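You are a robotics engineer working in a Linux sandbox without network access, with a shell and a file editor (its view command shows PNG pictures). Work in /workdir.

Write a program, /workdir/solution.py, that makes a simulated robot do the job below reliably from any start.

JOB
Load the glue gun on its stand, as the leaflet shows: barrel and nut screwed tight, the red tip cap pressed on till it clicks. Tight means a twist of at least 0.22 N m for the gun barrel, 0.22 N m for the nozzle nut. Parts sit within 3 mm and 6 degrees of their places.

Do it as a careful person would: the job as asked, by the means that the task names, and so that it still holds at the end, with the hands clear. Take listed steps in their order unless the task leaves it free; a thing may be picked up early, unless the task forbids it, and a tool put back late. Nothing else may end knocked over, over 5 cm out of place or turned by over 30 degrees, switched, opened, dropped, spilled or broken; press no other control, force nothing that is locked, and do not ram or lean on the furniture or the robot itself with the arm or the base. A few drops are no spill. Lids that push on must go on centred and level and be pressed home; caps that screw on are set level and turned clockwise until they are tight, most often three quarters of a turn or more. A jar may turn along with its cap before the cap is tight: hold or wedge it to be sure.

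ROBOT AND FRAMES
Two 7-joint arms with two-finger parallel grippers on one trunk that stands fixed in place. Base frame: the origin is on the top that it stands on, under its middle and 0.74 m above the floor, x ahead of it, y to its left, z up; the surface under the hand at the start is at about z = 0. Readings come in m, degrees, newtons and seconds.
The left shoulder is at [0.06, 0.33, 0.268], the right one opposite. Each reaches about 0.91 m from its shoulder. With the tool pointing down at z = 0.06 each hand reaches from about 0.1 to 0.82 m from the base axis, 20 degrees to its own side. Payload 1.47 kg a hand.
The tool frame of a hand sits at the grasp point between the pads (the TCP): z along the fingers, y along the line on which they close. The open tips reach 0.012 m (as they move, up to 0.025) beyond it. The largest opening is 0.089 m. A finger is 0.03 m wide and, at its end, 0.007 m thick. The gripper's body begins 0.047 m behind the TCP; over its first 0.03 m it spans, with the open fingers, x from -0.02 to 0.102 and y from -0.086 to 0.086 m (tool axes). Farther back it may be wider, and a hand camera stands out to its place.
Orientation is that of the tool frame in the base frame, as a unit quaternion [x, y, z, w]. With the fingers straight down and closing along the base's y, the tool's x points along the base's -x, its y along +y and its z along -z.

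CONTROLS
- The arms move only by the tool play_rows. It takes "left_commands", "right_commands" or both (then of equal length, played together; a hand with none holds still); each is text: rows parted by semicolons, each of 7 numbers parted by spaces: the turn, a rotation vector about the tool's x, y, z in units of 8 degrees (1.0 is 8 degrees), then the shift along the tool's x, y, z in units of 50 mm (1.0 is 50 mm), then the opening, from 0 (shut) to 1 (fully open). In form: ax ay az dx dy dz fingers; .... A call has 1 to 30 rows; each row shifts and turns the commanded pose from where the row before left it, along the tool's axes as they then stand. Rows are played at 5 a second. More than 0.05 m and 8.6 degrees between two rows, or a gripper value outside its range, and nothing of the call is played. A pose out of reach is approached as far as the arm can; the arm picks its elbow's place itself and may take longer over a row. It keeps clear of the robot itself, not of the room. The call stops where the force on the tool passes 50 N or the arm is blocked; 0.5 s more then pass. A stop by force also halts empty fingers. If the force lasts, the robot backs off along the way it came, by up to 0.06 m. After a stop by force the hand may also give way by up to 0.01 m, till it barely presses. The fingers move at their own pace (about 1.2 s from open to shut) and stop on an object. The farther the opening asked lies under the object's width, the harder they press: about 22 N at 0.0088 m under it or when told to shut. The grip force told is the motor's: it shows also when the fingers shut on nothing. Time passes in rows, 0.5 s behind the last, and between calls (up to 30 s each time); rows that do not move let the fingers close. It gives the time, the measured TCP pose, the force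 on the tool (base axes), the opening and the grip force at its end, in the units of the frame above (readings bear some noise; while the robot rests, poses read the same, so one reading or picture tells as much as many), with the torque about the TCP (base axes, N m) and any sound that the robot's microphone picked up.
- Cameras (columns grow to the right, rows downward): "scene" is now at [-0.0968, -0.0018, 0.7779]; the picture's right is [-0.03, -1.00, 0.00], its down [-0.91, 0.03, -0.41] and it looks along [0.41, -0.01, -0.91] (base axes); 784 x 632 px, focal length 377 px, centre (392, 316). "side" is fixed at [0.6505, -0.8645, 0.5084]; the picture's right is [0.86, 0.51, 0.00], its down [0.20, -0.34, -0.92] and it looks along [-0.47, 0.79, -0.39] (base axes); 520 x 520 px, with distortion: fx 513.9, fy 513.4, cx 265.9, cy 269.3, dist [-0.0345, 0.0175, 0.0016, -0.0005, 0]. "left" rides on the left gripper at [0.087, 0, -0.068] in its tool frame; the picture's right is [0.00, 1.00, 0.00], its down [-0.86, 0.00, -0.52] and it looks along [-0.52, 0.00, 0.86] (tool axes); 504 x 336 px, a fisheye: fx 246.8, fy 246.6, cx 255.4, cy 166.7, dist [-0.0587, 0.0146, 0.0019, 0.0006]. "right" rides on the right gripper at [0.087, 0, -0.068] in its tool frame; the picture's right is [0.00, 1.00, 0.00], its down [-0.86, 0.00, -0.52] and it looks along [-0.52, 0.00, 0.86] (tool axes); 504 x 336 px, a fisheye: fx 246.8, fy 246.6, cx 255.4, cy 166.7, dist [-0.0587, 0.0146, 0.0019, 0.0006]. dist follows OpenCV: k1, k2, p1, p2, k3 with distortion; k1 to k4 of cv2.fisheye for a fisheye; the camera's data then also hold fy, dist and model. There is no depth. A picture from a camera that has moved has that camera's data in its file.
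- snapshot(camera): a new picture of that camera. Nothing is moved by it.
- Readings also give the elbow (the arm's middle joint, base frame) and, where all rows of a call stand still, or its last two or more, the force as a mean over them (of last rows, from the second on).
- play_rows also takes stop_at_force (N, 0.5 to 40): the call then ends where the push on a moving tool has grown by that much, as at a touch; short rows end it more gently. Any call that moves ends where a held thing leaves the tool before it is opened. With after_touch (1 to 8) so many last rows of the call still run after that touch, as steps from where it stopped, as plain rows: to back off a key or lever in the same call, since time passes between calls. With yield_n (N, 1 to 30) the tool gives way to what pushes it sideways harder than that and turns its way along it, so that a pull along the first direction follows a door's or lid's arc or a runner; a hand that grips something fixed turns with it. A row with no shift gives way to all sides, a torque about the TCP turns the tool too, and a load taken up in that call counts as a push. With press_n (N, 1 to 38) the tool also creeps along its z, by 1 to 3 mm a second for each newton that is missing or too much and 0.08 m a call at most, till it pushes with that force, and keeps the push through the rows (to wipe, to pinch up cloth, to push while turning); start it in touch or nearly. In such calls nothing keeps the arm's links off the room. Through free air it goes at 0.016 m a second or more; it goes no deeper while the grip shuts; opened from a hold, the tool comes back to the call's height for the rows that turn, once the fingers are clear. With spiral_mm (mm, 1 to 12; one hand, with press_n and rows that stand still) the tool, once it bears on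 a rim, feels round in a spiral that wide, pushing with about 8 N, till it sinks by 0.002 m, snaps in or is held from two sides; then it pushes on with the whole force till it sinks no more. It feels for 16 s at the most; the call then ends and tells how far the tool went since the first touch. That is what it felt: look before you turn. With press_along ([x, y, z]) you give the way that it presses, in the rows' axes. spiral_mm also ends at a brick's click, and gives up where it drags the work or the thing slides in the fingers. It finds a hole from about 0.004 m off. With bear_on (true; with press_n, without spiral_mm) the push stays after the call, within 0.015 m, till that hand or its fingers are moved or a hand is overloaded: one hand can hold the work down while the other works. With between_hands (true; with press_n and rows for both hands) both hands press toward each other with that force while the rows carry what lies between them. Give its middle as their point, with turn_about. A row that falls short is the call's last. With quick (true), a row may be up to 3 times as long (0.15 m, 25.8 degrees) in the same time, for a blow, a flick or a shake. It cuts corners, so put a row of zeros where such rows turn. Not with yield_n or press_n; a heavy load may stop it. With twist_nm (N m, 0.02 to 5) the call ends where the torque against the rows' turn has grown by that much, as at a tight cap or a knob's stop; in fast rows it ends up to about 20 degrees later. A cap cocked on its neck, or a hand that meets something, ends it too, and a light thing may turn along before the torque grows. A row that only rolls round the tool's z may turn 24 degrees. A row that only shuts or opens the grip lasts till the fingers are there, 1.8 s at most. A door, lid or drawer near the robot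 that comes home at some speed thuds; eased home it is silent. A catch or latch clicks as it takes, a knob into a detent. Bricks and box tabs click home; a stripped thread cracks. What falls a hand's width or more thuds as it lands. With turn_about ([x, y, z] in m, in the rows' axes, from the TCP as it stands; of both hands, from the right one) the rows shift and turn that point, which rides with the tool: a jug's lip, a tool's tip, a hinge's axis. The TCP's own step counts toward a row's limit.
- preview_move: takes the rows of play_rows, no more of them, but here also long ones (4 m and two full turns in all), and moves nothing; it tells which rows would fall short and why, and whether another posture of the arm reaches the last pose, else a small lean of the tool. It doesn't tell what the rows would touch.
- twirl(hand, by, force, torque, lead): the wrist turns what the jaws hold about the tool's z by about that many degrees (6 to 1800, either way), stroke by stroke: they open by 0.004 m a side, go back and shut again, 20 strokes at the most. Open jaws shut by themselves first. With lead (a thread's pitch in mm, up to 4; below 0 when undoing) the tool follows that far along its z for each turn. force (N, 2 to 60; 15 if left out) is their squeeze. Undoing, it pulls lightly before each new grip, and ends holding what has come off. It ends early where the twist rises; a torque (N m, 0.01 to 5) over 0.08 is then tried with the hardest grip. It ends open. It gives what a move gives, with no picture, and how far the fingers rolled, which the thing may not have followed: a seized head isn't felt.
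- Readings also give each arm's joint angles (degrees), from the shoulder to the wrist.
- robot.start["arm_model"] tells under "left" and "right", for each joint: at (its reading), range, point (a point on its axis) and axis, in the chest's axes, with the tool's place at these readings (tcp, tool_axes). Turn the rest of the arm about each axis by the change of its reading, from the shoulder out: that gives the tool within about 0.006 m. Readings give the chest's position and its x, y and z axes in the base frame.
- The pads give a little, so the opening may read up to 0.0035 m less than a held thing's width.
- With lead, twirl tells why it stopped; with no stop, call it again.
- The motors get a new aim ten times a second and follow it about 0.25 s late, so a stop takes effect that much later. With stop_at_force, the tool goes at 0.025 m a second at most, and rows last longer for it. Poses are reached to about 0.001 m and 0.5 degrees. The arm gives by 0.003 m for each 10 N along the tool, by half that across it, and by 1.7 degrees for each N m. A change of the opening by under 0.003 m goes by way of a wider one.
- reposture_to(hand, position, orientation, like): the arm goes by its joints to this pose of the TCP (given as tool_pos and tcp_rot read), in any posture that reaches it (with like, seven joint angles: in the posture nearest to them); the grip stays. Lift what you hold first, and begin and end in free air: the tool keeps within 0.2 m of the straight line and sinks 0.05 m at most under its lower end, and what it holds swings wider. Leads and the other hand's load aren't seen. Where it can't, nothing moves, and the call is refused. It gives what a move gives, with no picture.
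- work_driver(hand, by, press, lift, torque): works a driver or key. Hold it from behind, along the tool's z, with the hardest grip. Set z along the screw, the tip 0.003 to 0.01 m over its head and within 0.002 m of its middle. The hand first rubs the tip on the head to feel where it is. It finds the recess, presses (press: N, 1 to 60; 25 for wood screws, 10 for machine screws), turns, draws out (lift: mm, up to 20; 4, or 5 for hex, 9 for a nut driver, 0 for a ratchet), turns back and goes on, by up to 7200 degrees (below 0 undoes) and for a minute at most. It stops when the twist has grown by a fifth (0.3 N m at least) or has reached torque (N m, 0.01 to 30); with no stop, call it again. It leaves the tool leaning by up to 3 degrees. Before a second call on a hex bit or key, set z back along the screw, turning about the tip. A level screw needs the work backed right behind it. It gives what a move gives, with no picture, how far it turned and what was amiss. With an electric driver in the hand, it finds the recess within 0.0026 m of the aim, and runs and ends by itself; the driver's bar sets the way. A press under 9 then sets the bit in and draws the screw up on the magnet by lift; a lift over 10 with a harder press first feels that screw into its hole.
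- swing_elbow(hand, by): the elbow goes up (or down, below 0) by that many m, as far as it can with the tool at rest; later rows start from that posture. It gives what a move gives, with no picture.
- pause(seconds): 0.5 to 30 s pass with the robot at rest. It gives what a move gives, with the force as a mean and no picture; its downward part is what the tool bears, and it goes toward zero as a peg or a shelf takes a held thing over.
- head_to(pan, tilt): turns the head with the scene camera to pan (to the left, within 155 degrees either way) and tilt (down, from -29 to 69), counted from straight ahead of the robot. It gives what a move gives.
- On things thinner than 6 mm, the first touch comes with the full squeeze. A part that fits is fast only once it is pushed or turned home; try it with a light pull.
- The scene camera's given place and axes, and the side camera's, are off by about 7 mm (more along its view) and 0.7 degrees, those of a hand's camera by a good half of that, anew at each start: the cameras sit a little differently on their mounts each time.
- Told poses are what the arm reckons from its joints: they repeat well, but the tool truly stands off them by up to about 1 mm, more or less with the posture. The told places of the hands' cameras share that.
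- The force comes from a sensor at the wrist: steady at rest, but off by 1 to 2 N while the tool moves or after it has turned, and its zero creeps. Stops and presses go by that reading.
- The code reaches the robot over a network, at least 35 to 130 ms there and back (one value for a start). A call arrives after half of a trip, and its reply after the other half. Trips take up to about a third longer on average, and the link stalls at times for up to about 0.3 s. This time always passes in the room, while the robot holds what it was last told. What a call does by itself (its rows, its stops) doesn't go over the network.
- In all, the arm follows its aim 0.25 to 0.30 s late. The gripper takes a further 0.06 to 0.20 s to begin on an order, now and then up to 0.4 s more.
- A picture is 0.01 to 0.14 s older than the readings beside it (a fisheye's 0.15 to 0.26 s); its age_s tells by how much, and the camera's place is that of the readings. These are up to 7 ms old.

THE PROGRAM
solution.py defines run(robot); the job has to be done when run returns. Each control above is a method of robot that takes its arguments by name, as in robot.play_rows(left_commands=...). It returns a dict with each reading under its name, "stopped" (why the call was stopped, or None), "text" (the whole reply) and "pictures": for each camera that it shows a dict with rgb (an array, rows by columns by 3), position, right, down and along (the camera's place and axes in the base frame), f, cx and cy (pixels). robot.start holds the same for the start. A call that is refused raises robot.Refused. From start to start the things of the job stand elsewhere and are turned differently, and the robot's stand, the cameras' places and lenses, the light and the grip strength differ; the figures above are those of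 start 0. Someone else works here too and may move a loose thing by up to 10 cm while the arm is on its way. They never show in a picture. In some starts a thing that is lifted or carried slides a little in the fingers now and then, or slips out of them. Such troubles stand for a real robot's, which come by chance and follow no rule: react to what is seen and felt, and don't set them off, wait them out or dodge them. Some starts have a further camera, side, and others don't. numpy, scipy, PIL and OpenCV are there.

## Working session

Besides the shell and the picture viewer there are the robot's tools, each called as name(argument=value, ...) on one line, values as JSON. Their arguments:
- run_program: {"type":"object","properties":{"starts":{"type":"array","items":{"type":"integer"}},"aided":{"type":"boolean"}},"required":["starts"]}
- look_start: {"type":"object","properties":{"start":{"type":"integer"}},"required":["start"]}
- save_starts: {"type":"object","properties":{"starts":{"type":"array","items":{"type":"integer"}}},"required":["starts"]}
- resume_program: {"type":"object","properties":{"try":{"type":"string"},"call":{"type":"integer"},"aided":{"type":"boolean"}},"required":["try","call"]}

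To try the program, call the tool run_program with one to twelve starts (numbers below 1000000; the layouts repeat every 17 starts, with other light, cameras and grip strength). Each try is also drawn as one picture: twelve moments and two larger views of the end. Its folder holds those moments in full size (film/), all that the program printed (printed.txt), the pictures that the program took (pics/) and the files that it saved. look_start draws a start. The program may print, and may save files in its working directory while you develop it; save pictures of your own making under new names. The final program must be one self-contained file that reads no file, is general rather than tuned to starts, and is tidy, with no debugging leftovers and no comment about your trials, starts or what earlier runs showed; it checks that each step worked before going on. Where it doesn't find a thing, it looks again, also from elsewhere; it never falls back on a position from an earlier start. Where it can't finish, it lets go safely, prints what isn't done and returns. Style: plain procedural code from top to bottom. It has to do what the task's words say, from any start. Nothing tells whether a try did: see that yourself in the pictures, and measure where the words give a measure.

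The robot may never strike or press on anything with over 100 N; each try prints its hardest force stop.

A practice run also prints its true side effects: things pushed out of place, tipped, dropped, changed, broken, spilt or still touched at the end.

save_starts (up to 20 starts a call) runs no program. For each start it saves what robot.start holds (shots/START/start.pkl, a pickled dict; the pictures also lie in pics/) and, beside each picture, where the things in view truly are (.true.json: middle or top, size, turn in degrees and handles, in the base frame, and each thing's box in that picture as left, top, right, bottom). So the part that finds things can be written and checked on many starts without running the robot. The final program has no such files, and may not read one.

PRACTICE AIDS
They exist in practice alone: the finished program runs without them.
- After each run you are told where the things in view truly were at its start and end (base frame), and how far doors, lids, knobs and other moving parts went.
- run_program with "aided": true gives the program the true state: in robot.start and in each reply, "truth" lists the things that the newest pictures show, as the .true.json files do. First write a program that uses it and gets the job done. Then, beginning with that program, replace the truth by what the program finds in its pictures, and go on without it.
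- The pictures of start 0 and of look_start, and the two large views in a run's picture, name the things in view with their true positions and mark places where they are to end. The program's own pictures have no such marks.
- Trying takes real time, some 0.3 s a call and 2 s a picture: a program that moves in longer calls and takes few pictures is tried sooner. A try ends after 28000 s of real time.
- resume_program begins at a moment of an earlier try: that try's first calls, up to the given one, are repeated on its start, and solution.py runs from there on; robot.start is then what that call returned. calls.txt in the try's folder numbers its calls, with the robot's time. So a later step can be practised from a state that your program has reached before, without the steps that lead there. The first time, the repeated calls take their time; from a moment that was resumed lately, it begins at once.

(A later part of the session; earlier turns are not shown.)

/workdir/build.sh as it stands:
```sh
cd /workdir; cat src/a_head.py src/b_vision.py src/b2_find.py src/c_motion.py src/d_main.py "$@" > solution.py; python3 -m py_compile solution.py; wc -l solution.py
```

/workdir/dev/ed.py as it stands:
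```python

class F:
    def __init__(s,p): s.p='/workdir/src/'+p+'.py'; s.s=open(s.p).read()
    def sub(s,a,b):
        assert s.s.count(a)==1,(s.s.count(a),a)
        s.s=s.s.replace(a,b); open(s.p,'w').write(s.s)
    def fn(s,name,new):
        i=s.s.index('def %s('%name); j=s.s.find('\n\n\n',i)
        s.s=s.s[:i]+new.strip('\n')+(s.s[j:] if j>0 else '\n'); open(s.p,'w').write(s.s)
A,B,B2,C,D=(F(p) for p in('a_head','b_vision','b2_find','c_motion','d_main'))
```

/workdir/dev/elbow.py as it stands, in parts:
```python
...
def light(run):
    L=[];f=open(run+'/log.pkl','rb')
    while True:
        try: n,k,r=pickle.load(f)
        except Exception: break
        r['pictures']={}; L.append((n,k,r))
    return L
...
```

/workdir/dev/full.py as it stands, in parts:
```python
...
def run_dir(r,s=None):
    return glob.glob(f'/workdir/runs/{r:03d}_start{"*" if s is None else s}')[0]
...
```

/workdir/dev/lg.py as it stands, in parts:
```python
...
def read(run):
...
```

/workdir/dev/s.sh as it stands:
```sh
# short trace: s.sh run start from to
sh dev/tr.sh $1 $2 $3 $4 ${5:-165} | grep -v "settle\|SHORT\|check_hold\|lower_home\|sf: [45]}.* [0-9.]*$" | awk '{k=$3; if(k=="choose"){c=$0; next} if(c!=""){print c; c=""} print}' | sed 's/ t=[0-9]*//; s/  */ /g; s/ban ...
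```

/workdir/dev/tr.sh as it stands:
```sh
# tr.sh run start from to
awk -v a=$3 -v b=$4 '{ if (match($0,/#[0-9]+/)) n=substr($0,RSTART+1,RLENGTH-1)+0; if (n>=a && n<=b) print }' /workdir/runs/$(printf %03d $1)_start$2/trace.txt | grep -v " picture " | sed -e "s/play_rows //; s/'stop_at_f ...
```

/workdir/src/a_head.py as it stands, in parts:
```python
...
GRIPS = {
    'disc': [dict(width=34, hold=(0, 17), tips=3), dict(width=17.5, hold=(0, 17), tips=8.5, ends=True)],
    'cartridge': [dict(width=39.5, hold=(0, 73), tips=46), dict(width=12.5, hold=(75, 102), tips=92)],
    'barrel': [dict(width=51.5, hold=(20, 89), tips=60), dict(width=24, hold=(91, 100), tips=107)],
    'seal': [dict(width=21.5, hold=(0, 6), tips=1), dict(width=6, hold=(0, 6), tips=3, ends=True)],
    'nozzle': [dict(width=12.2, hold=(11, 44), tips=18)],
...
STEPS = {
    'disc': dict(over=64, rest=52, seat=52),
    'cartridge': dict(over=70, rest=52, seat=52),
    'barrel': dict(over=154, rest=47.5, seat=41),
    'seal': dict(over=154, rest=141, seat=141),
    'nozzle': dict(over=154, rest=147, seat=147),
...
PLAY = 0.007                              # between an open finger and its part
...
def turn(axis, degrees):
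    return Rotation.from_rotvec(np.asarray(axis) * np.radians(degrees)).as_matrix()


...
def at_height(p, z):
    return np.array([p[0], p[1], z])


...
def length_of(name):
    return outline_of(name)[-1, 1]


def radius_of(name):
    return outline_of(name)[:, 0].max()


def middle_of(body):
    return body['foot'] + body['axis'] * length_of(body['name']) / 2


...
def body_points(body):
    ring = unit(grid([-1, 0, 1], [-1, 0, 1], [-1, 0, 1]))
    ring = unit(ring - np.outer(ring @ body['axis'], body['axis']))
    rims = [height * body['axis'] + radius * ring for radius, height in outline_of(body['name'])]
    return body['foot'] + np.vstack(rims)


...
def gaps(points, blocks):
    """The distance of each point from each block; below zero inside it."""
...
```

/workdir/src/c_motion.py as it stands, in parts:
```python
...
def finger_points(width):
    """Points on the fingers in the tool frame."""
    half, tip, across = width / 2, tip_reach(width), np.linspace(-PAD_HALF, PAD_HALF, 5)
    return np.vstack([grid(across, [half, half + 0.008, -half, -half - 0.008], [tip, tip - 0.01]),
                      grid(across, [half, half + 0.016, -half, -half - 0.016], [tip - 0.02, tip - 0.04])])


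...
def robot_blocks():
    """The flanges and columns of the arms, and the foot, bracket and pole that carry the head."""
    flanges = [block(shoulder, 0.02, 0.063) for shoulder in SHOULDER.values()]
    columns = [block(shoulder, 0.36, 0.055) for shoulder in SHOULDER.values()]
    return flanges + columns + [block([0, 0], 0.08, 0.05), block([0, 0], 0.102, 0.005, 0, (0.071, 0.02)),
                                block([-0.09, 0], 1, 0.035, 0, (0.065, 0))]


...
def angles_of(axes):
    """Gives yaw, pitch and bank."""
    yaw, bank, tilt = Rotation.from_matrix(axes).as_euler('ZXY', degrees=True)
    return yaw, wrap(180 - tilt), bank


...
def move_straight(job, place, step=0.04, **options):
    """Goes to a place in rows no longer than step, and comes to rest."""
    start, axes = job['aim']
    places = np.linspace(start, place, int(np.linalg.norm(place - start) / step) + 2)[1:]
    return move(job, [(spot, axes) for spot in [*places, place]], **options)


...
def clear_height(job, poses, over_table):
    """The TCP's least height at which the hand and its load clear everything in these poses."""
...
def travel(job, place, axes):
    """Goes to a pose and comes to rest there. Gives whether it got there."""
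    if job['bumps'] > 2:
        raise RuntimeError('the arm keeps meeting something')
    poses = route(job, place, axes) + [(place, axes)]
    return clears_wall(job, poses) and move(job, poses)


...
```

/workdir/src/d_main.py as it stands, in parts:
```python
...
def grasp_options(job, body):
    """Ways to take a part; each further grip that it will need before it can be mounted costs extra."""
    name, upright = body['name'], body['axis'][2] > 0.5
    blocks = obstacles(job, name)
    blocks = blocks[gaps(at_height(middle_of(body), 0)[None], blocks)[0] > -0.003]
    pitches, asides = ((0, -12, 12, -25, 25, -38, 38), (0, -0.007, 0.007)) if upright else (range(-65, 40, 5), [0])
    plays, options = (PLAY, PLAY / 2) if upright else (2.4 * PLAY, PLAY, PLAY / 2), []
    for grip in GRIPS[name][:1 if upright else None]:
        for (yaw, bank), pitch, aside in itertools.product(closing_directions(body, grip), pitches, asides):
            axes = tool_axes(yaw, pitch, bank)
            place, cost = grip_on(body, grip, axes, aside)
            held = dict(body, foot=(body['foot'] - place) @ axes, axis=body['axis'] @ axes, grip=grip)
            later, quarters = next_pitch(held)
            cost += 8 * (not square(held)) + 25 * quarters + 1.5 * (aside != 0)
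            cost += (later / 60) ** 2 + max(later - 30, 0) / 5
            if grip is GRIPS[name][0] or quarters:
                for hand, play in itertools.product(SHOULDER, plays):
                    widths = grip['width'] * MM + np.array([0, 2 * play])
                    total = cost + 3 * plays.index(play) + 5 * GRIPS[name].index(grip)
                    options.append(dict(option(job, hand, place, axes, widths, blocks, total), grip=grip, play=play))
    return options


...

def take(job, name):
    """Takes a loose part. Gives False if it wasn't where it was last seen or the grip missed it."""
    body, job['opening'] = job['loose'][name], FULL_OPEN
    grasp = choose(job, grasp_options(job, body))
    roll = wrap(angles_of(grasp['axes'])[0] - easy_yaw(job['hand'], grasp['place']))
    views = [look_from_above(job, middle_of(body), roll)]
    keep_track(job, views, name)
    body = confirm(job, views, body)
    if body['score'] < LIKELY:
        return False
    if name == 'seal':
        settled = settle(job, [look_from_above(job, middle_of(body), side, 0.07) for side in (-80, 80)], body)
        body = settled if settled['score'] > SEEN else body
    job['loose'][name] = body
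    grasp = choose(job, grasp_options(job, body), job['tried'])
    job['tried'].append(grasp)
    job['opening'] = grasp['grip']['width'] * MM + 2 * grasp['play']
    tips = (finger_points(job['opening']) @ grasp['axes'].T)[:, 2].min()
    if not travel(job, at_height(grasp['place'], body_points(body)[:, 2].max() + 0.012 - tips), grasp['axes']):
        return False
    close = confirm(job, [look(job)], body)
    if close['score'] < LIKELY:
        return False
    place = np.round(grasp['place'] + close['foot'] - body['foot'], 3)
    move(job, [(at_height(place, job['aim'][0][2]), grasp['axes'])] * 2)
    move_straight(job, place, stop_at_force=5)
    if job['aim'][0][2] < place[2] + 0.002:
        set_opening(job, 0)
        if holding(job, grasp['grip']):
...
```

```bash
cd /workdir && sh dev/s.sh 27 180 44 135 | grep -v picture | cut -c1-190; echo; sh dev/s.sh 27 171 40 90 | grep -v picture | cut -c1-170 | tail -12
```

```text
#49 take disc -> True | held {disc [6 -0 25] axis:[0 0 -1000] score:1.44}
#50 choose -> <right [277 -119 78] roll 0 pitch 0 cost 1 room 26 >
 #51 {} [255 -106 126] F [0.8, -1.3, -0] w 0 22 15 (right hand): the held thing left the tool; the commanded pose is now th 
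 #64 swing_elbow {'hand': 'right', 'by': 0.1} [140 -58 159] F [0.9, -2.0, -0] w 0.0888 0 None OUT OF REACH
#70 inspect disc [93 -39 8] False -> {disc [92 -40 0] score:1.207}
#70 inspect disc [255 -106 126] -> {disc [92 -40 0] score:1.207} cpu 14
#70 locate disc [255 -106 126] -> None cpu 14
#75 choose -> <right [96 -43 29] roll 57 pitch -38 cost 12 room 10 w34 p7>
#81 take disc -> True | held {disc [-13 0 26] axis:[614 0 -788] score:1.343}
 #82 swing_elbow {'hand': 'right', 'by': 0.1} [96 -43 28] F [0.0, -0.1, 0] w 0.0339 27 None OUT OF REACH
#83 choose -> <right [369 -329 29] roll 61 pitch -38 cost 3 room 39 >
 #84 {} [314 -272 123] F [2.5, -1.9, -1] w 0.0157 1 None HEARD thud 
 #85 {} [314 -272 121] F [2.0, -1.7, -1] w 0 22 2 (right hand): the held thing left the tool; the commanded pose is now the 
#87 put_down -> [315 -266 100]
 #88 swing_elbow {'hand': 'right', 'by': 0.1} [314 -272 150] F [2.0, -1.6, -1] w 0.0483 0 None OUT OF REACH
 #92 swing_elbow {'hand': 'right', 'by': 0.1} [315 -267 160] F [2.3, -1.5, -0] w 0.0883 0 None OUT OF REACH
#98 inspect disc [315 -266 100] -> {disc [321 -255 0] score:1.214}
#98 locate disc [315 -266 100] ->
 #99 swing_elbow {'hand': 'right', 'by': 0.1} [315 -267 160] F [1.9, -0.7, -0] w 0.0883 0 None OUT OF REACH
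#104 choose -> <right [321 -256 26] roll -36 pitch 0 cost 1 room 32 w34 p7>
#110 take disc -> True | held {disc [0 -0 26] axis:[2 0 -1000] score:1.452}
#111 choose -> <right [281 -114 79] roll -0 pitch 0 cost 1 room 25 >
 #114 {sf: 3} [280 -115 95] F [0.1, 0.1, -0] w 0.0336 28.1
 #115 {sf: 3} [281 -114 80] F [0.4, 0.2, 0] w 0.0336 28 17 (right hand): TOUCH
 #116 {'press_n': 3, 'spiral_mm': 4} [282 -114 80] F [-0.3, 0.2, 0] w 0.0336 27 10 (right hand): it sank and bears again, or is held from two sid
 #117 {sf: 3} [282 -114 80] F [-0.2, -0.2, 0] w 0.0336 27 3 (right hand): TOUCH
 #118 {'press_n': 3, 'spiral_mm': 4} [281 -114 80] F [-0.5, 0.8, 0] w 0.0336 28 10 (right hand): it sank and bears again, or is held from two sid
 #119 {sf: 3} [282 -114 80] F [-0.1, 0.1, 0] w 0.0336 28 4 (right hand): TOUCH
 #120 {'press_n': 3, 'spiral_mm': 4} [281 -114 80] F [0.3, -0.1, 0] w 0.0336 28 10 (right hand): it sank and bears again, or is held from two sid
 #121 {sf: 12} [281 -113 80] F [-0.6, -0.4, 0] w 0.0336 28 7 (right hand): TOUCH
 #122 {'press_n': 12, 'spiral_mm': 4} [282 -114 80] F [-0.9, 0.9, 0] w 0.0336 27 10 (right hand): it sank and bears again, or is held from two si
#125 height_on_gun disc -> -0.0007127
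#125 do_step disc -> None cpu 48

#44 choose -> <right [344 -232 26] roll -69 pitch 0 cost 1 room 36 w34 p7>
#46 take disc -> False | held
#65 inspect disc [397 -246 8] False -> {disc [397 -246 0] score:1.222}
#65 inspect disc [342 -232 8] -> {disc [397 -246 0] score:1.222} cpu 12
#65 locate disc [342 -232 8] -> None cpu 12
#70 choose -> <right [397 -246 26] roll 26 pitch 0 cost 3 room 42 w34 p7>
#76 take disc -> True | held {disc [0 0 26] axis:[3 -0 -1000] score:1.404}
#77 choose -> <right [281 -115 78] roll 0 pitch 0 cost 1 room 24 >
 #80 {sf: 3} [281 -115 94] F [-0.2, 0.0, -0] w 0.0344 28.3
 #81 {sf: 3} [281 -114 78] F [-0.2, -0.4, 0] w 0.0344 27 20 (right hand): TOUCH
#84 height_on_gun disc -> -0.0003559
#84 do_step disc -> None cpu 27
```

```bash
cd /workdir && cat dev/t_pairs.py | head -40; cat dev/elbow.py | head -20; cat dev/drops.py; cat dev/mkresume.py
```

```text
import sys
_a=sys.argv[1:]; sys.argv=sys.argv[:1]
exec(open('/workdir/dev/full.py').read())
def pair(f):
    d=pickle.load(open(f,'rb')); job=d['job']; h=job['hand']
    return d,job,[hand_view(p,n,h,job['mount'][h],job['leaflet']) for p,n in d['shots']]
def one(f):
    d,job,views=pair(f); t=time.time(); b=identify(job,views,d['name'],d['place']); T=d['T']; c=np.array(T['centre'])
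    far=np.linalg.norm((c-d['place'])[:2]); e=np.linalg.norm(middle_of(b)-c) if b['score'] else 9
    dt=abs(np.degrees(np.arccos(np.clip(b['axis'][2],-1,1)))-T['tilt']) if b['score'] else 0
    if d['name']=='seal': dt=min(dt,abs(180-np.degrees(np.arccos(np.clip(b.get('axis',Z)[2],-1,1)))-T['tilt']))
    v='ok' if e<0.004 and dt<12 and b['score']>SEEN else 'FALSE' if b['score']>SEEN else 'hint' if e<0.03 and b['score']>SEEN-.15 else 'MISS' if far<0.15 else 'none'
    return '%s %s far %.0f err %.0f dtilt %.0f score %.2f true %s %d cpu %.0f'%(v,os.path.basename(f)[:-4],far*1000,e*1000,dt,b['score'],(c*1000).round(),T['tilt'],time.time()-t)
if _a:
    from multiprocessing import Pool
    with Pool(2) as P:
        for s in P.imap(one,_a): print(s,flush=True)
exec(open('/workdir/dev/full.py').read())
import pickle
def light(run):
    L=[];f=open(run+'/log.pkl','rb')
    while True:
        try: n,k,r=pickle.load(f)
        except Exception: break
        r['pictures']={}; L.append((n,k,r))
    return L
def el(L,a,b):
  for i,(n,k,r) in enumerate(L):
    if a<=i<=b and 'left_elbow' in r and i and r['job']['hand']:
        h=r['job']['hand']; lf=L[-1][2]['job']['leaflet']; e=np.array(r[h+'_elbow']); p=np.array(r[h+'_tool_pos'])
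        an=np.array(angles_of(Rotation.from_quat(r[h+'_tcp_rot']).as_matrix())); an[0]=wrap(an[0]-easy_yaw(h,p))
        print(i,n[:4],h[0],(p*1000).round(),an.round(),'J',np.round(r[h+'_joint angles']),'elbow',(e*1000).round(),'depth %.0f'%((e-lf['foot'])@turn(Z,lf['yaw'])[:,1]*1000))
if __name__=='__main__' and len(sys.argv)>4:
    el(light(run_dir(int(sys.argv[1]),int(sys.argv[2]))),int(sys.argv[3]),int(sys.argv[4]))


_bring=bring_to_gun
_dropped=[]
_DROP=globals().get('_DROP',list(STEPS))
def bring_to_gun(job):
    name=job['held']['name']
    if _dropped.count(name)>=_DROP.count(name): return _bring(job)
    _dropped.append(name)
    rng=np.random.default_rng(int(abs(job['mount']['left'][0])*1e7)+len(_dropped))
    global travel
    _travel=travel
    def t(job,place,axes):
        rows=list(as_rows(job,steps_through(job,route(job,place,axes),0.025,8.4)).values())[0].split('; '); k=rng.integers(len(rows)//4,len(rows)); w=min(measured_width(job)+0.02,FULL_OPEN)/FULL_OPEN
        rows=rows[:k]+[r.rsplit(' ',1)[0]+' %f'%w for r in rows[k:k+3]]+['0 0 0 0 0 0 %f'%w]
        for i in range(0,len(rows),30): command(job,'play_rows',**{job['hand']+'_commands':'; '.join(rows[i:i+30])})
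        job['aim']=measured_pose(job); job['opening']=w*FULL_OPEN; lift(job,0.09); set_opening(job,0); lift(job,0)
        _p('DROPPED',name,k,[(q['centre'],q['tilt']) for q in job['now'].get('truth',[]) if q['name']==_NM[name]])
        return False
    travel=t
    try: return _bring(job)
    finally: travel=_travel
# mkresume.py RUN START CALL code.py : solution.py continues with the job state of that call and runs trial(job)
import sys,base64,subprocess
_a=sys.argv[1:]; sys.argv=sys.argv[:1]
exec(open('/workdir/dev/elbow.py').read())
L=light(run_dir(int(_a[0]),int(_a[1]))); job=dict(L[int(_a[2])+1][2]['job'],opening=L[int(_a[2])][2]['job']['opening'])
code='''

import base64 as _b64
def _run(robot):
    job=_pickle.loads(_b64.b64decode(%r)); job.update(robot=robot,now=robot.start); _G['job']=job
    robot.start.setdefault('arm_model',%r)
    if job['hand']: job['aim']=np.round(measured_pose(job)[0],3),job['aim'][1]
    trial(job)
'''%(base64.b64encode(pickle.dumps(job)),L[0][2]['arm_model'])
open('/tmp/resume_tail.py','w').write(code+open(_a[3]).read())
subprocess.run('sh /workdir/build.sh dev/logger.py /tmp/resume_tail.py',shell=True)
```

```bash
cd /workdir && cat > dev/t_cover.py <<'E'
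import sys
_a=sys.argv[1:]; sys.argv=sys.argv[:1]
exec(open('/workdir/dev/elbow.py').read())
L=light(run_dir(27,int(_a[0]))); job0=[r['job'] for n,k,r in L if r.get('job',{}).get('step')=='disc'][0]
xs=eval(_a[2]); ys=eval(_a[3])
def one(a):
    name,x,y=a
    job=dict(job0,step=name,held=None,fitted=list(STEPS)[:list(STEPS).index(name)],loose={})
    body=dict(name=name,foot=np.array([x,y,0.]),axis=Z,score=1); job['loose'][name]=body
    P=body_points(body); rb=np.array(robot_blocks()); rb=rb[[0,1,2,3,4]+([5] if length_of(name)>.08 else [])]
    if gaps(P,rb).min()<0: return '   .'
    o=[q for q in grasp_options(job,body) if q['room']>-0.003]
    return '%4.0f'%min(min(q['cost'] for q in o),999) if o else '  XX'
from multiprocessing import Pool
with Pool(2) as P:
  for name in _a[1].split(','):
    print(name,'y',ys)
    R=P.map(one,[(name,x/1000,y/1000) for x in xs for y in ys])
    for i,x in enumerate(xs): print('%4d'%x,''.join(R[i*len(ys):(i+1)*len(ys)]))
E
time OMP_NUM_THREADS=1 python3 dev/t_cover.py 180 disc,seal,cap,nozzle,cartridge "[0,30,60,70,80,90,100,115]" "[0,-20,-40,-60,-80,-110]"
```

```text
disc y [0, -20, -40, -60, -80, -110]
   0    .   .   .   .  40  11
  30    .   .   .  69  39  16
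  60    .   .  XX  29  12  11
  70   38  33  86  21  11  11
  80   XX  XX  42  14   6  10
  90   XX  47  13  13   5  10
 100   31  16  11   9   3  10
 115   11  11  11   3   2   8
seal y [0, -20, -40, -60, -80, -110]
   0    .   .   .   .  59  17
  30    .   .   .  XX  52  20
  60    .  XX  XX  32  20  17
  70   58  38  XX  26  17  17
  80   XX  XX  77  24   9  16
  90   XX  XX  31  19   8  16
 100   44  33  19  12   6  14
 115   18  18  17   5   5  11
cap y [0, -20, -40, -60, -80, -110]
   0    .   .   .  XX  31  11
  30    .   .   .  43  24  14
  60   51  39  49  16  12  10
  70   14  13  32  14  11  10
  80   XX  XX  18  13   6   9
  90   35  32  14  12   4   9
 100   13  13  12   6   2   9
 115   10  10  10   2   1   8
nozzle y [0, -20, -40, -60, -80, -110]
   0    .   .   .   .  14  10
  30    .   .   .  39  20  11
  60    .  16  33   8   7  10
  70   13  12  21   7   6  10
  80   XX  50  14   6   4   9
  90   15  15  10   4   3   9
 100   12  12   5   3   2   9
 115    4   4   3   2   1   7
cartridge y [0, -20, -40, -60, -80, -110]
   0    .   .   .   .  32   9
  30    .   .   .   .  27   9
  60    .   .   .   8   4   8
  70    .   .   .   7   2   8
  80    .   .   6   4   2   7
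  90    .   .   4   3   1   6
 100    4   4   3   2   1   5
 115    3   3   2   1   1   2
real	5m56.824s
user	10m3.318s
sys	1m14.827s
```

```bash
cd /workdir && ls runs/027_start180/pics/*.png | sed -n 14,34p | xargs -n1 basename | tr '\n' ' '; python3 - <<'E'
from PIL import Image
import glob
l=sorted(glob.glob('/workdir/runs/027_start180/pics/*right.png'))
l=[f for f in l if 68<=int(f.split('/')[-1][:3])<=100][:6]
print([f[-13:] for f in l])
o=Image.new('RGB',(504*3,336*2))
for i,f in enumerate(l): o.paste(Image.open(f),(504*(i%3),336*(i//3)))
o.save('/workdir/pics/br.png')
E
```

```text
043_right.png 046_right.png 051_right.png 055_right.png 060_right.png 066_right.png 069_right.png 073_right.png 077_right.png 082_right.png 086_right.png 091_right.png 095_right.png 099_right.png 111_right.png 115_right.png 118_right.png 124_right.png 128_right.png 132_right.png 135_right.png ['069_right.png', '073_right.png', '077_right.png', '082_right.png', '086_right.png', '091_right.png']
```

View /workdir/pics/br.png

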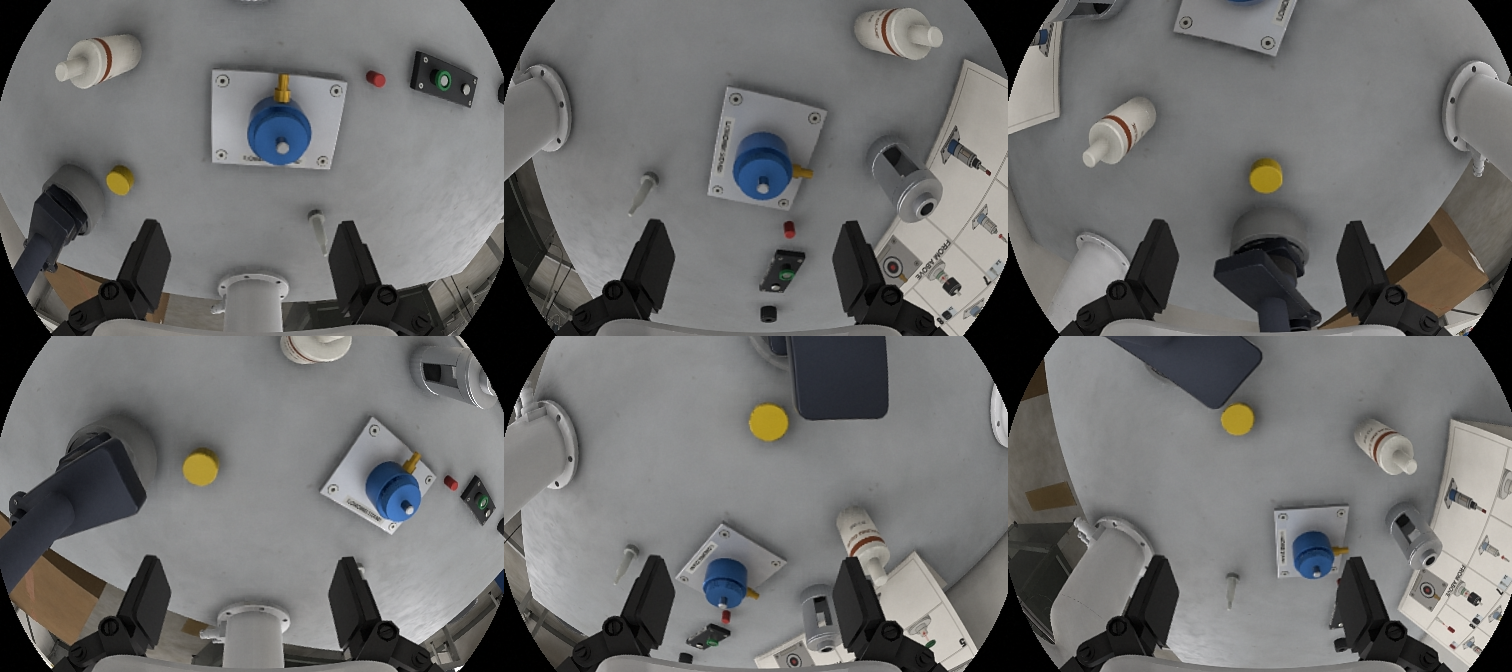

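View /workdir/start0/pics/000_side.png

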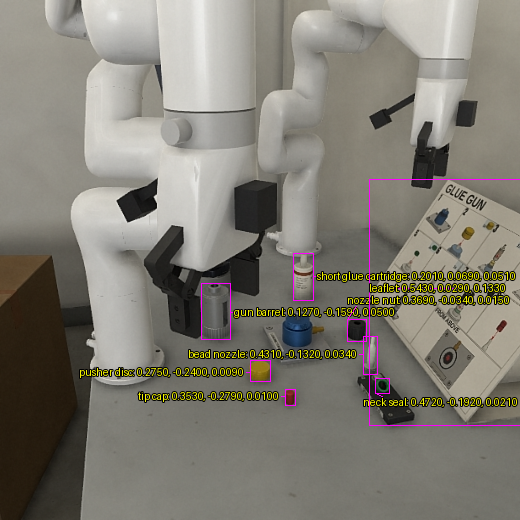

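```bash
cd /workdir && cat > /tmp/e.py <<'E'
exec(open('/workdir/dev/ed.py').read())
D.sub("""    blocks = blocks[gaps(at_height(middle_of(body), 0)[None], blocks)[0] > -0.003]
    pitches, asides = ((0, -12, 12, -25, 25, -38, 38), (0, -0.007, 0.007)) if upright else (range(-65, 40, 5), [0])
    plays, options = (PLAY, PLAY / 2) if upright else (2.4 * PLAY, PLAY, PLAY / 2), []
    for grip in GRIPS[name][:1 if upright else None]:
""","""    bearing = gaps(at_height(middle_of(body), 0)[None], blocks)[0] <= -0.003
    blocks, options = np.vstack([blocks[~bearing], robot_blocks()]), []
    if upright:
        grips, pitches = GRIPS[name][:1], (0, -12, 12, -25, 25, -38, 38, -50, -62)
        asides, plays = (0, -0.007, 0.007), (PLAY, PLAY / 2)
    else:
        grips, pitches = GRIPS[name], range(-65, 40, 5)
        asides, plays = [0], (2.4 * PLAY, PLAY, PLAY / 2)
    for grip in grips:
""")
D.sub("""            cost += (later / 60) ** 2 + max(later - 30, 0) / 5
""","""            cost += (later / 60) ** 2 + max(later - 30, 0) / 5 + 12 * (upright and pitch < -40)
""")
E
python3 /tmp/e.py && sh build.sh dev/logger.py && cat dev/full.py | head -8; time OMP_NUM_THREADS=1 python3 dev/t_cover.py 180 disc,seal,cap,nozzle "[60,70,80,85,90,95]" "[0,-20,-40,-50]"
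```

```text
1550 solution.py
import sys,pickle,json,glob,os,time
sys.path.insert(0,'/workdir/dev')
exec(open('/workdir/dev/off.py').read())
for f in ('c_motion','d_main'):
    exec(compile(open(f'/workdir/src/{f}.py').read(),f'/workdir/src/{f}.py','exec'))
def at(L,i):
    """job state, reading and truth at call i"""
    now=L[0][2];T={t['name']:t for t in now.get('truth',[])}
disc y [0, -20, -40, -50]
  60    .   .  XX  56
  70   XX  XX  60  28
  80   XX  57  27  16
  85   XX  42  22  15
  90   60  28  13  14
  95   33  23  12  11
seal y [0, -20, -40, -50]
  60    .  XX  XX  69
  70   XX  XX  XX  49
  80   XX  XX  42  31
  85   XX  XX  31  30
  90   69  69  30  22
  95   44  44  19  19
cap y [0, -20, -40, -50]
  60   XX  XX  49  25
  70   XX  XX  32  18
  80   XX  XX  18  14
  85   XX  XX  15  13
  90   35  32  14  13
  95   15  15  12  12
nozzle y [0, -20, -40, -50]
  60    .  XX  33  19
  70   XX  XX  21  16
  80   XX  50  14  10
  85   34  30  13   7
  90   15  15  10   6
  95   13  13   7   5
real	3m41.661s
user	6m14.644s
sys	0m44.824s
```

```bash
cd /workdir && cat > dev/t_cover2.py <<'E'
import sys
_a=sys.argv[1:]; sys.argv=sys.argv[:1]
exec(open('/workdir/dev/elbow.py').read())
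L=light(run_dir(27,int(_a[0]))); job0=[r['job'] for n,k,r in L if r.get('job',{}).get('step')=='disc'][0]
gs=eval(_a[2]); ans=list(range(0,360,45))
def one(a):
    name,g,an=a
    job=dict(job0,step=name,held=None,fitted=list(STEPS)[:list(STEPS).index(name)],loose={})
    p=job['stand']['foot']+turn(Z,job['stand']['yaw']+an)@X*(0.028+radius_of(name)+g/1000)+0.008*Z
    body=dict(name=name,foot=p,axis=Z,score=1); job['loose'][name]=body
    if an==90: return '       .    '
    o=[q for q in grasp_options(job,body) if q['room']>-0.003]
    if not o: return '      XX    '
    b=min(o,key=lambda q:q['cost']); return '%4.0f/%3.0f/%-3.0f'%(min(b['cost'],999),angles_of(b['axes'])[1],b['room']*1000)
from multiprocessing import Pool
with Pool(2) as P:
  for name in _a[1].split(','):
    print(name,ans)
    R=P.map(one,[(name,g,a) for g in gs for a in ans])
    for i,x in enumerate(gs): print('%4d'%x,''.join(R[i*len(ans):(i+1)*len(ans)]))
E
time OMP_NUM_THREADS=1 python3 dev/t_cover2.py 180 seal,cap,nut "[0,4,8]"
```

```text
seal [0, 45, 90, 135, 180, 225, 270, 315]
   0       XX      78/-62/-3        .      81/-62/-3       XX          XX          XX      72/-62/-3 
   4   60/-62/-1   68/-62/-2        .      73/-62/-1   68/-62/-1   71/-62/-2       XX      54/-62/1  
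   8   40/-62/3    51/-62/2         .      57/-62/2    48/-62/3    51/-62/2        XX      34/-62/4  
cap [0, 45, 90, 135, 180, 225, 270, 315]
   0       XX          XX           .          XX          XX          XX          XX          XX    
   4       XX      70/-62/-3        .      74/-62/-3       XX          XX          XX      67/-62/-3 
   8   52/-62/0    54/-62/1         .      58/-62/1    60/-62/0    60/-62/-1       XX      48/-62/1  
nut [0, 45, 90, 135, 180, 225, 270, 315]
   0   13/ 25/11   16/ 25/5         .      16/ 25/5    13/ 25/11   14/ 25/10   51/ 25/5    14/ 25/10 
   4   12/ 25/9    13/ 25/9         .      13/ 25/9    12/ 25/9    13/ 25/13   52/  0/-2   13/ 25/13 
   8   11/ 25/12   12/ 25/13        .      12/ 25/13   11/ 25/12   12/ 25/11   47/  0/-1   12/ 25/10 
real	2m24.937s
user	4m0.963s
sys	0m27.010s
```

```bash
cd /workdir && cat > /tmp/e.py <<'E'
exec(open('/workdir/dev/ed.py').read())
D.sub("""    tips = (finger_points(job['opening']) @ grasp['axes'].T)[:, 2].min()
    if not travel(job, at_height(grasp['place'], body_points(body)[:, 2].max() + 0.012 - tips), grasp['axes']):
        return False
""","""    if not approach(job, body, grasp['place'], grasp['axes']):
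        return False
""")
D.sub('''def take(job, name):
''','''def approach(job, body, place, axes):
    """Brings the open fingers to just over a part, going by touch once they are near anything."""
    over = body_points(body)[:, 2].max() + 0.012 - (finger_points(job['opening']) @ axes.T)[:, 2].min()
    clear = max(over, clear_height(job, [(place, axes)], 0))
    return travel(job, at_height(place, clear), axes) and move_straight(job, at_height(place, over), stop_at_force=5)


def take(job, name):
''')
E
python3 /tmp/e.py && sh build.sh dev/logger.py dev/drops.py; awk 'length>120{print FILENAME":"FNR}' src/*.py
```

```text
1578 solution.py
```

run_program(starts=[182,183,184,185,186,187], aided=true)

```text
start 182: the program ran to its end; ended at 920 s after 425 calls; force stops 0; side effects: gn seal on the floor; picture: runs/028_start182/film.png
truly, at the start (base frame, m): pusher disc middle [0.606, 0.271, 0.009], turned -53.0 degrees; short glue cartridge middle [0.366, 0.269, 0.051], turned -133.0 degrees; neck seal middle [0.245, -0.035, 0.027], turned -135.0 degrees; bead nozzle middle [0.33, -0.039, 0.034], turned -38.0 degrees; gun barrel middle [0.481, 0.216, 0.05], turned -101.0 degrees; nozzle nut middle [0.232, 0.03, 0.015], turned -64.0 degrees; tip cap middle [0.175, 0.237, 0.01], turned -6.0 degrees; leaflet middle [0.562, -0.014, 0.133], turned -133.0 degrees
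truly, at the end (base frame, m): pusher disc middle [0.309, 0.143, 0.061], turned 155.0 degrees; short glue cartridge middle [0.31, 0.142, 0.103], turned 97.0 degrees; neck seal middle [-0.987, -1.475, -0.729], turned -129.0 degrees; bead nozzle middle [0.33, -0.039, 0.034], turned -38.0 degrees; gun barrel middle [0.31, 0.143, 0.091], turned -177.0 degrees; nozzle nut middle [0.232, 0.03, 0.015], turned -64.0 degrees; tip cap middle [0.175, 0.237, 0.01], turned -6.0 degrees
Stopped: the seal is nowhere to be seen. Not done: seal, nozzle, nut, cap.

start 183: the program ran to its end; ended at 990 s after 370 calls; force stops 0; side effects: none; picture: runs/028_start183/film.png
truly, at the start (base frame, m): pusher disc middle [0.391, 0.085, 0.009], turned 49.0 degrees; short glue cartridge middle [0.379, -0.073, 0.051], turned -90.0 degrees; neck seal middle [0.398, -0.352, 0.027], turned -90.0 degrees; bead nozzle middle [0.317, -0.45, 0.034], turned 173.0 degrees; gun barrel middle [0.456, -0.096, 0.05], turned 137.0 degrees; nozzle nut middle [0.267, -0.083, 0.015], turned 60.0 degrees; tip cap middle [0.309, -0.305, 0.01], turned 125.0 degrees; leaflet middle [0.622, -0.158, 0.133], turned -90.0 degrees
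truly, at the end (base frame, m): pusher disc middle [0.318, -0.18, 0.061], turned 44.0 degrees; short glue cartridge middle [0.317, -0.18, 0.103], turned 61.0 degrees; neck seal middle [0.398, -0.352, 0.027], turned -90.0 degrees; bead nozzle middle [0.317, -0.45, 0.034], turned 173.0 degrees; gun barrel middle [0.379, -0.054, 0.027], turned -163.0 degrees; nozzle nut middle [0.267, -0.083, 0.015], turned 60.0 degrees; tip cap middle [0.309, -0.305, 0.01], turned 125.0 degrees
Stopped: the arm keeps meeting something. Not done: barrel, seal, nozzle, nut, cap.

start 184: the program ran to its end; ended at 1460 s after 606 calls; force stops 0; side effects: none; picture: runs/028_start184/film.png
truly, at the start (base frame, m): pusher disc middle [0.156, 0.197, 0.009], turned -159.0 degrees; short glue cartridge middle [0.189, -0.229, 0.051], turned 45.0 degrees; neck seal middle [0.471, -0.196, 0.015], turned -52.0 degrees; bead nozzle middle [0.156, -0.066, 0.008], turned 56.0 degrees; gun barrel middle [0.21, 0.029, 0.05], turned -44.0 degrees; nozzle nut middle [0.402, -0.075, 0.015], turned -90.0 degrees; tip cap middle [0.47, -0.286, 0.01], turned -109.0 degrees; leaflet middle [0.506, 0.086, 0.133], turned -46.0 degrees
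truly, at the end (base frame, m): pusher disc middle [0.281, -0.114, 0.061], turned -91.0 degrees; short glue cartridge middle [0.282, -0.114, 0.103], turned 2.0 degrees; neck seal middle [0.282, -0.114, 0.144], turned 138.0 degrees; bead nozzle middle [0.281, -0.114, 0.181], turned 48.0 degrees; gun barrel middle [0.281, -0.115, 0.091], turned -108.0 degrees; nozzle nut middle [0.281, -0.115, 0.147], turned 76.0 degrees; tip cap middle [0.281, -0.114, 0.213], turned -121.0 degrees
The glue gun is loaded.

start 185: the program ran to its end; ended at 1548 s after 611 calls; force stops 0; side effects: none; picture: runs/028_start185/film.png
truly, at the start (base frame, m): pusher disc middle [0.417, -0.05, 0.009], turned 93.0 degrees; short glue cartridge middle [0.315, 0.042, 0.051], turned 53.0 degrees; neck seal middle [0.495, -0.217, 0.019], turned -24.0 degrees; bead nozzle middle [0.416, -0.25, 0.034], turned 9.0 degrees; gun barrel middle [0.148, 0.038, 0.05], turned 30.0 degrees; nozzle nut middle [0.16, -0.174, 0.015], turned -75.0 degrees; tip cap middle [0.529, -0.348, 0.01], turned -134.0 degrees; leaflet middle [0.5, 0.104, 0.133], turned -45.0 degrees
truly, at the end (base frame, m): pusher disc middle [0.281, -0.114, 0.061], turned 68.0 degrees; short glue cartridge middle [0.281, -0.114, 0.103], turned 49.0 degrees; neck seal middle [0.281, -0.114, 0.144], turned -109.0 degrees; bead nozzle middle [0.163, 0.043, 0.008], turned 64.0 degrees; gun barrel middle [0.281, -0.115, 0.091], turned -98.0 degrees; nozzle nut middle [0.281, -0.115, 0.147], turned -50.0 degrees; tip cap middle [0.37, -0.325, 0.01], turned 146.0 degrees
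Stopped: the cap can't be put down. Not done: cap.

start 186: the program ran to its end; ended at 3138 s after 1114 calls; force stops 0; side effects: none; picture: runs/028_start186/film.png
truly, at the start (base frame, m): pusher disc middle [0.372, -0.259, 0.009], turned 138.0 degrees; short glue cartridge middle [0.258, -0.042, 0.051], turned 64.0 degrees; neck seal middle [0.298, -0.352, 0.027], turned -90.0 degrees; bead nozzle middle [0.304, -0.307, 0.034], turned -49.0 degrees; gun barrel middle [0.065, -0.163, 0.05], turned 12.0 degrees; nozzle nut middle [0.238, -0.444, 0.015], turned -124.0 degrees; tip cap middle [0.422, -0.431, 0.01], turned 20.0 degrees; leaflet middle [0.527, -0.18, 0.133], turned -90.0 degrees
truly, at the end (base frame, m): pusher disc middle [0.218, -0.18, 0.061], turned 88.0 degrees; short glue cartridge middle [0.218, -0.18, 0.103], turned 10.0 degrees; neck seal middle [0.218, -0.18, 0.144], turned -145.0 degrees; bead nozzle middle [0.218, -0.18, 0.181], turned -25.0 degrees; gun barrel middle [0.218, -0.18, 0.091], turned -49.0 degrees; nozzle nut middle [0.218, -0.18, 0.147], turned -10.0 degrees; tip cap middle [0.218, -0.18, 0.213], turned -90.0 degrees
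The disc slipped out of the fingers.
The glue gun is loaded.

start 187: the program ran to its end; ended at 2525 s after 858 calls; force stops 0; side effects: none; picture: runs/028_start187/film.png
truly, at the start (base frame, m): pusher disc middle [0.275, -0.24, 0.009], turned 161.0 degrees; short glue cartridge middle [0.201, 0.069, 0.051], turned 149.0 degrees; neck seal middle [0.472, -0.192, 0.021], turned -57.0 degrees; bead nozzle middle [0.431, -0.132, 0.034], turned 26.0 degrees; gun barrel middle [0.127, -0.159, 0.05], turned 91.0 degrees; nozzle nut middle [0.369, -0.034, 0.015], turned 4.0 degrees; tip cap middle [0.353, -0.279, 0.01], turned -79.0 degrees; leaflet middle [0.543, 0.029, 0.133], turned -51.0 degrees
truly, at the end (base frame, m): pusher disc middle [0.281, -0.114, 0.061], turned 146.0 degrees; short glue cartridge middle [0.281, -0.114, 0.103], turned 72.0 degrees; neck seal middle [0.281, -0.115, 0.144], turned 67.0 degrees; bead nozzle middle [0.281, -0.115, 0.181], turned 108.0 degrees; gun barrel middle [0.281, -0.115, 0.091], turned -44.0 degrees; nozzle nut middle [0.281, -0.115, 0.147], turned 70.0 degrees; tip cap middle [0.281, -0.115, 0.213], turned 120.0 degrees
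The nozzle slipped out of the fingers.
The glue gun is loaded.
```

```bash
cd /workdir && grep -n "do_step" runs/028_start185/trace.txt | cut -c1-60; a=$(grep "do_step  seal" runs/028_start185/trace.txt | sed 's/#\([0-9]*\).*/\1/'); sh dev/s.sh 28 185 $a 700 | grep -v "picture\|swing_elbow\|locate" | cut -c1-150
```

```text
90:#124 t=263 do_step  disc -> None  cpu 47
158:#210 t=481 do_step  cartridge -> None  cpu 116
234:#302 t=806 do_step  barrel -> None  cpu 195
310:#405 t=1005 do_step  seal -> None  cpu 49
345:#449 t=1107 do_step  nozzle -> None  cpu 77
416:#540 t=1406 do_step  nut -> None  cpu 69
#405 height_on_gun seal -> -0.0004428
#405 do_step seal -> None cpu 49
#410 choose -> <right [416 -250 43] roll 27 pitch 0 cost 0 room 42 w12 p7>
#417 take nozzle -> True | held {nozzle [-0 0 43] axis:[-1 -0 -1000] score:0.5652} cpu 13
#418 choose -> <right [281 -115 190] roll 0 pitch 0 cost 0 room 134 >
DROPPED nozzle 19 [([0.281, -0.114, 0.181], 0)]
#432 inspect nozzle [281 -116 312] -> {nozzle [281 -114 147] score:0.8822} cpu 56
#437 choose -> <right [282 -114 191] roll -4 pitch 0 cost 0 room 135 w12 p7>
#444 take nozzle -> True | held {nozzle [0 0 43] axis:[-1 -0 -1000] score:0.6379}
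 #445 {sf: 3} [281 -114 191] F [0.1, 0.2, 0] w 0.0124 26.7
 #446 {'press_n': 15} [281 -113 190] F [-5.7, -3.3, 16] w 0.0124 27.0
#449 height_on_gun nozzle -> 0.0005336
#449 do_step nozzle -> None cpu 77
#454 choose -> <right [161 -169 30] roll 12 pitch 12 cost 9 room 33 w34 p7>
#461 take nut -> True | held {nut [0 0 31] axis:[-212 -0 -977] score:1.484}
#462 choose -> <right [347 -325 31] roll 0 pitch 12 cost 3 room 53 >
 #464 {sf: 3} [347 -324 30] F [-0.4, -0.6, 0] w 0.0335 27 15 (right hand): TOUCH
#466 put_down -> [341 -324 14]
#475 inspect nut [341 -324 14] -> {nut [341 -324 0] score:1.149}
#481 choose -> <right [341 -324 30] roll -1 pitch 0 cost 0 room 58 w34 p7>
#488 take nut -> True | held {nut [1 0 30] axis:[4 -0 -1000] score:1.276}
#489 choose -> <right [281 -115 162] roll 0 pitch 0 cost 0 room 108 >
 #490 {} [281 -115 270] F [0.2, -0.2, -0] w 0.0536 0 None HEARD thud, thud 
DROPPED nut 22 [([0.379, -0.384, 0.015], 0)]
#503 inspect nut [281 -116 360] -> {nut [281 -113 123] score:0.05139} cpu 13
#517 inspect nut [378 -385 14] -> {nut [379 -384 0] score:1.147}
#522 choose -> <right [379 -384 30] roll -0 pitch 0 cost 0 room 58 w34 p7>
#529 take nut -> True | held {nut [0 -0 30] axis:[2 0 -1000] score:1.257}
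#530 choose -> <right [281 -115 162] roll 0 pitch 0 cost 0 room 108 >
 #533 {sf: 3} [280 -115 248] F [-0.4, 0.6, -0] w 0.0335 26.8
 #534 {sf: 3} [280 -115 167] F [0.4, 0.2, 0] w 0.0335 26 30 (right hand): TOUCH
 #535 twirl {'hand': 'right', 'by': 900, 'force': 20, 'torque': 0.3, 'lead': 2} [281 -114 163] F [0.0, 0.1, -0] w 0.0508 0 None 900 
 #536 twirl {'hand': 'right', 'by': 900, 'force': 20, 'torque': 0.3, 'lead': 2} [281 -114 162] F [0.6, -0.4, -0] w 0.0508 0 the twist at the wris
 #537 twirl {'hand': 'right', 'by': 60, 'force': 20, 'torque': 0.4, 'lead': 2} [281 -114 162] F [0.2, -0.3, -0] w 0.05 0 the twist at the wrist r
#537 screw_tight -> True
#540 height_on_gun nut -> -0.0003556
#540 do_step nut -> None cpu 69
#545 choose -> <right [529 -348 28] roll -28 pitch 0 cost 0 room 53 w13 p7>
#552 take cap -> True | held {cap [0 0 27] axis:[0 0 -1000] score:0.6943}
#553 choose -> <right [281 -115 231] roll 0 pitch 0 cost 0 room 163 >
DROPPED cap 9 [([0.411, -0.25, 0.007], 90)]
#566 inspect cap [390 -218 142] -> {cap [420 -248 6] axis:[-996 -78 0] score:0.8874}
#571 choose -> <right [404 -251 30] roll 170 pitch 25 cost 29 room 30 w13 p16.8>
#578 take cap -> True | held {cap [-4 -0 28] axis:[908 0 -418] score:0.8203}
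#580 choose -> <right [381 -313 24] roll -32 pitch -65 cost 13 room 4 >
 #582 {} [384 -306 287] F [0.0, -0.5, 0] w 0.014 26 None OUT OF REACH
#587 choose -> <right [401 -301 24] roll -94 pitch -65 cost 15 room 4 >
 #588 {} [407 -294 68] F [0.0, -0.4, 0] w 0.014 26 27 (right hand): the arm was blocked (hand on something outside); the comma 
#593 choose -> <right [468 -325 24] roll 0 pitch -65 cost 15 room 4 >
 #595 {} [454 -317 57] F [0.0, -0.4, 0] w 0.014 27 3 (right hand): the arm was blocked (forearm on something outside); the com 
#598 choose -> <right [321 14 24] roll 63 pitch -65 cost 16 room 4 >
#603 choose -> <right [360 -345 24] roll 64 pitch -65 cost 13 room 4 >
 #606 {sf: 3} [360 -344 24] F [-0.1, 0.2, 0] w 0.014 27 16 (right hand): TOUCH
#608 put_down -> [372 -324 17]
```

```bash
cd /workdir && a=$(grep "do_step  cartridge" runs/028_start183/trace.txt | sed 's/#\([0-9]*\).*/\1/'); sh dev/s.sh 28 183 $a 700 | grep -v "picture\|swing_elbow\|locate" | cut -c1-170
```

```text
#212 height_on_gun cartridge -> -0.0004624
#212 do_step cartridge -> None cpu 174
#217 choose -> <right [457 -94 82] roll 19 pitch 0 cost 0 room 50 w51 p7>
#224 take barrel -> True | held {barrel [-0 -0 82] axis:[0 0 -1000] score:0.9171}
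#225 choose -> <right [318 -180 123] roll -0 pitch 0 cost 0 room 72 >
DROPPED barrel 6 [([0.379, -0.054, 0.027], 91)]
#248 inspect barrel [379 -53 27] False -> {barrel [396 -100 27] axis:[-225 974 0] score:0.5104} cpu 79
#248 inspect barrel [402 -128 277] -> {barrel [396 -100 27] axis:[-225 974 0] score:0.5104} cpu 156
#263 inspect barrel [-11 283 27] -> {barrel [5 373 27] axis:[-1000 0 0] score:0.3395} cpu 27
#285 inspect barrel [334 -236 35] False -> {barrel [385 -83 27] axis:[250 -968 0] score:0.4219} cpu 79
#285 inspect barrel [377 -368 27] -> {barrel [385 -83 27] axis:[250 -968 0] score:0.4219} cpu 164
#310 inspect barrel [-82 -211 27] False -> {barrel [-2 -287 27] axis:[-984 173 0] score:0.1658} cpu 45
#310 inspect barrel [-3 -371 27] -> {barrel [-2 -287 27] axis:[-984 173 0] score:0.1658} cpu 72
 #316 {} [138 -125 292] F [-1.0, 0.0, 1] w 0.0888 0 30 (right hand): the arm was blocked (upper arm on something outside); the 
 #332 {} [139 -125 293] F [-0.9, 0.1, 0] w 0.0888 0 2 (right hand): the arm was blocked (forearm on something outside); the com 
#333 inspect barrel [374 -42 27] -> {barrel [365 6 27] axis:[225 -974 0] score:0.6241} cpu 69
#362 inspect barrel [120 0 0] -> {barrel [-2 -50 27] axis:[-267 -963 0] score:0.3343} cpu 24
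 #364 {} [173 -137 296] F [-0.8, 0.0, 0] w 0.0888 0 4 (right hand): the arm was blocked (forearm on something outside); the com 
```

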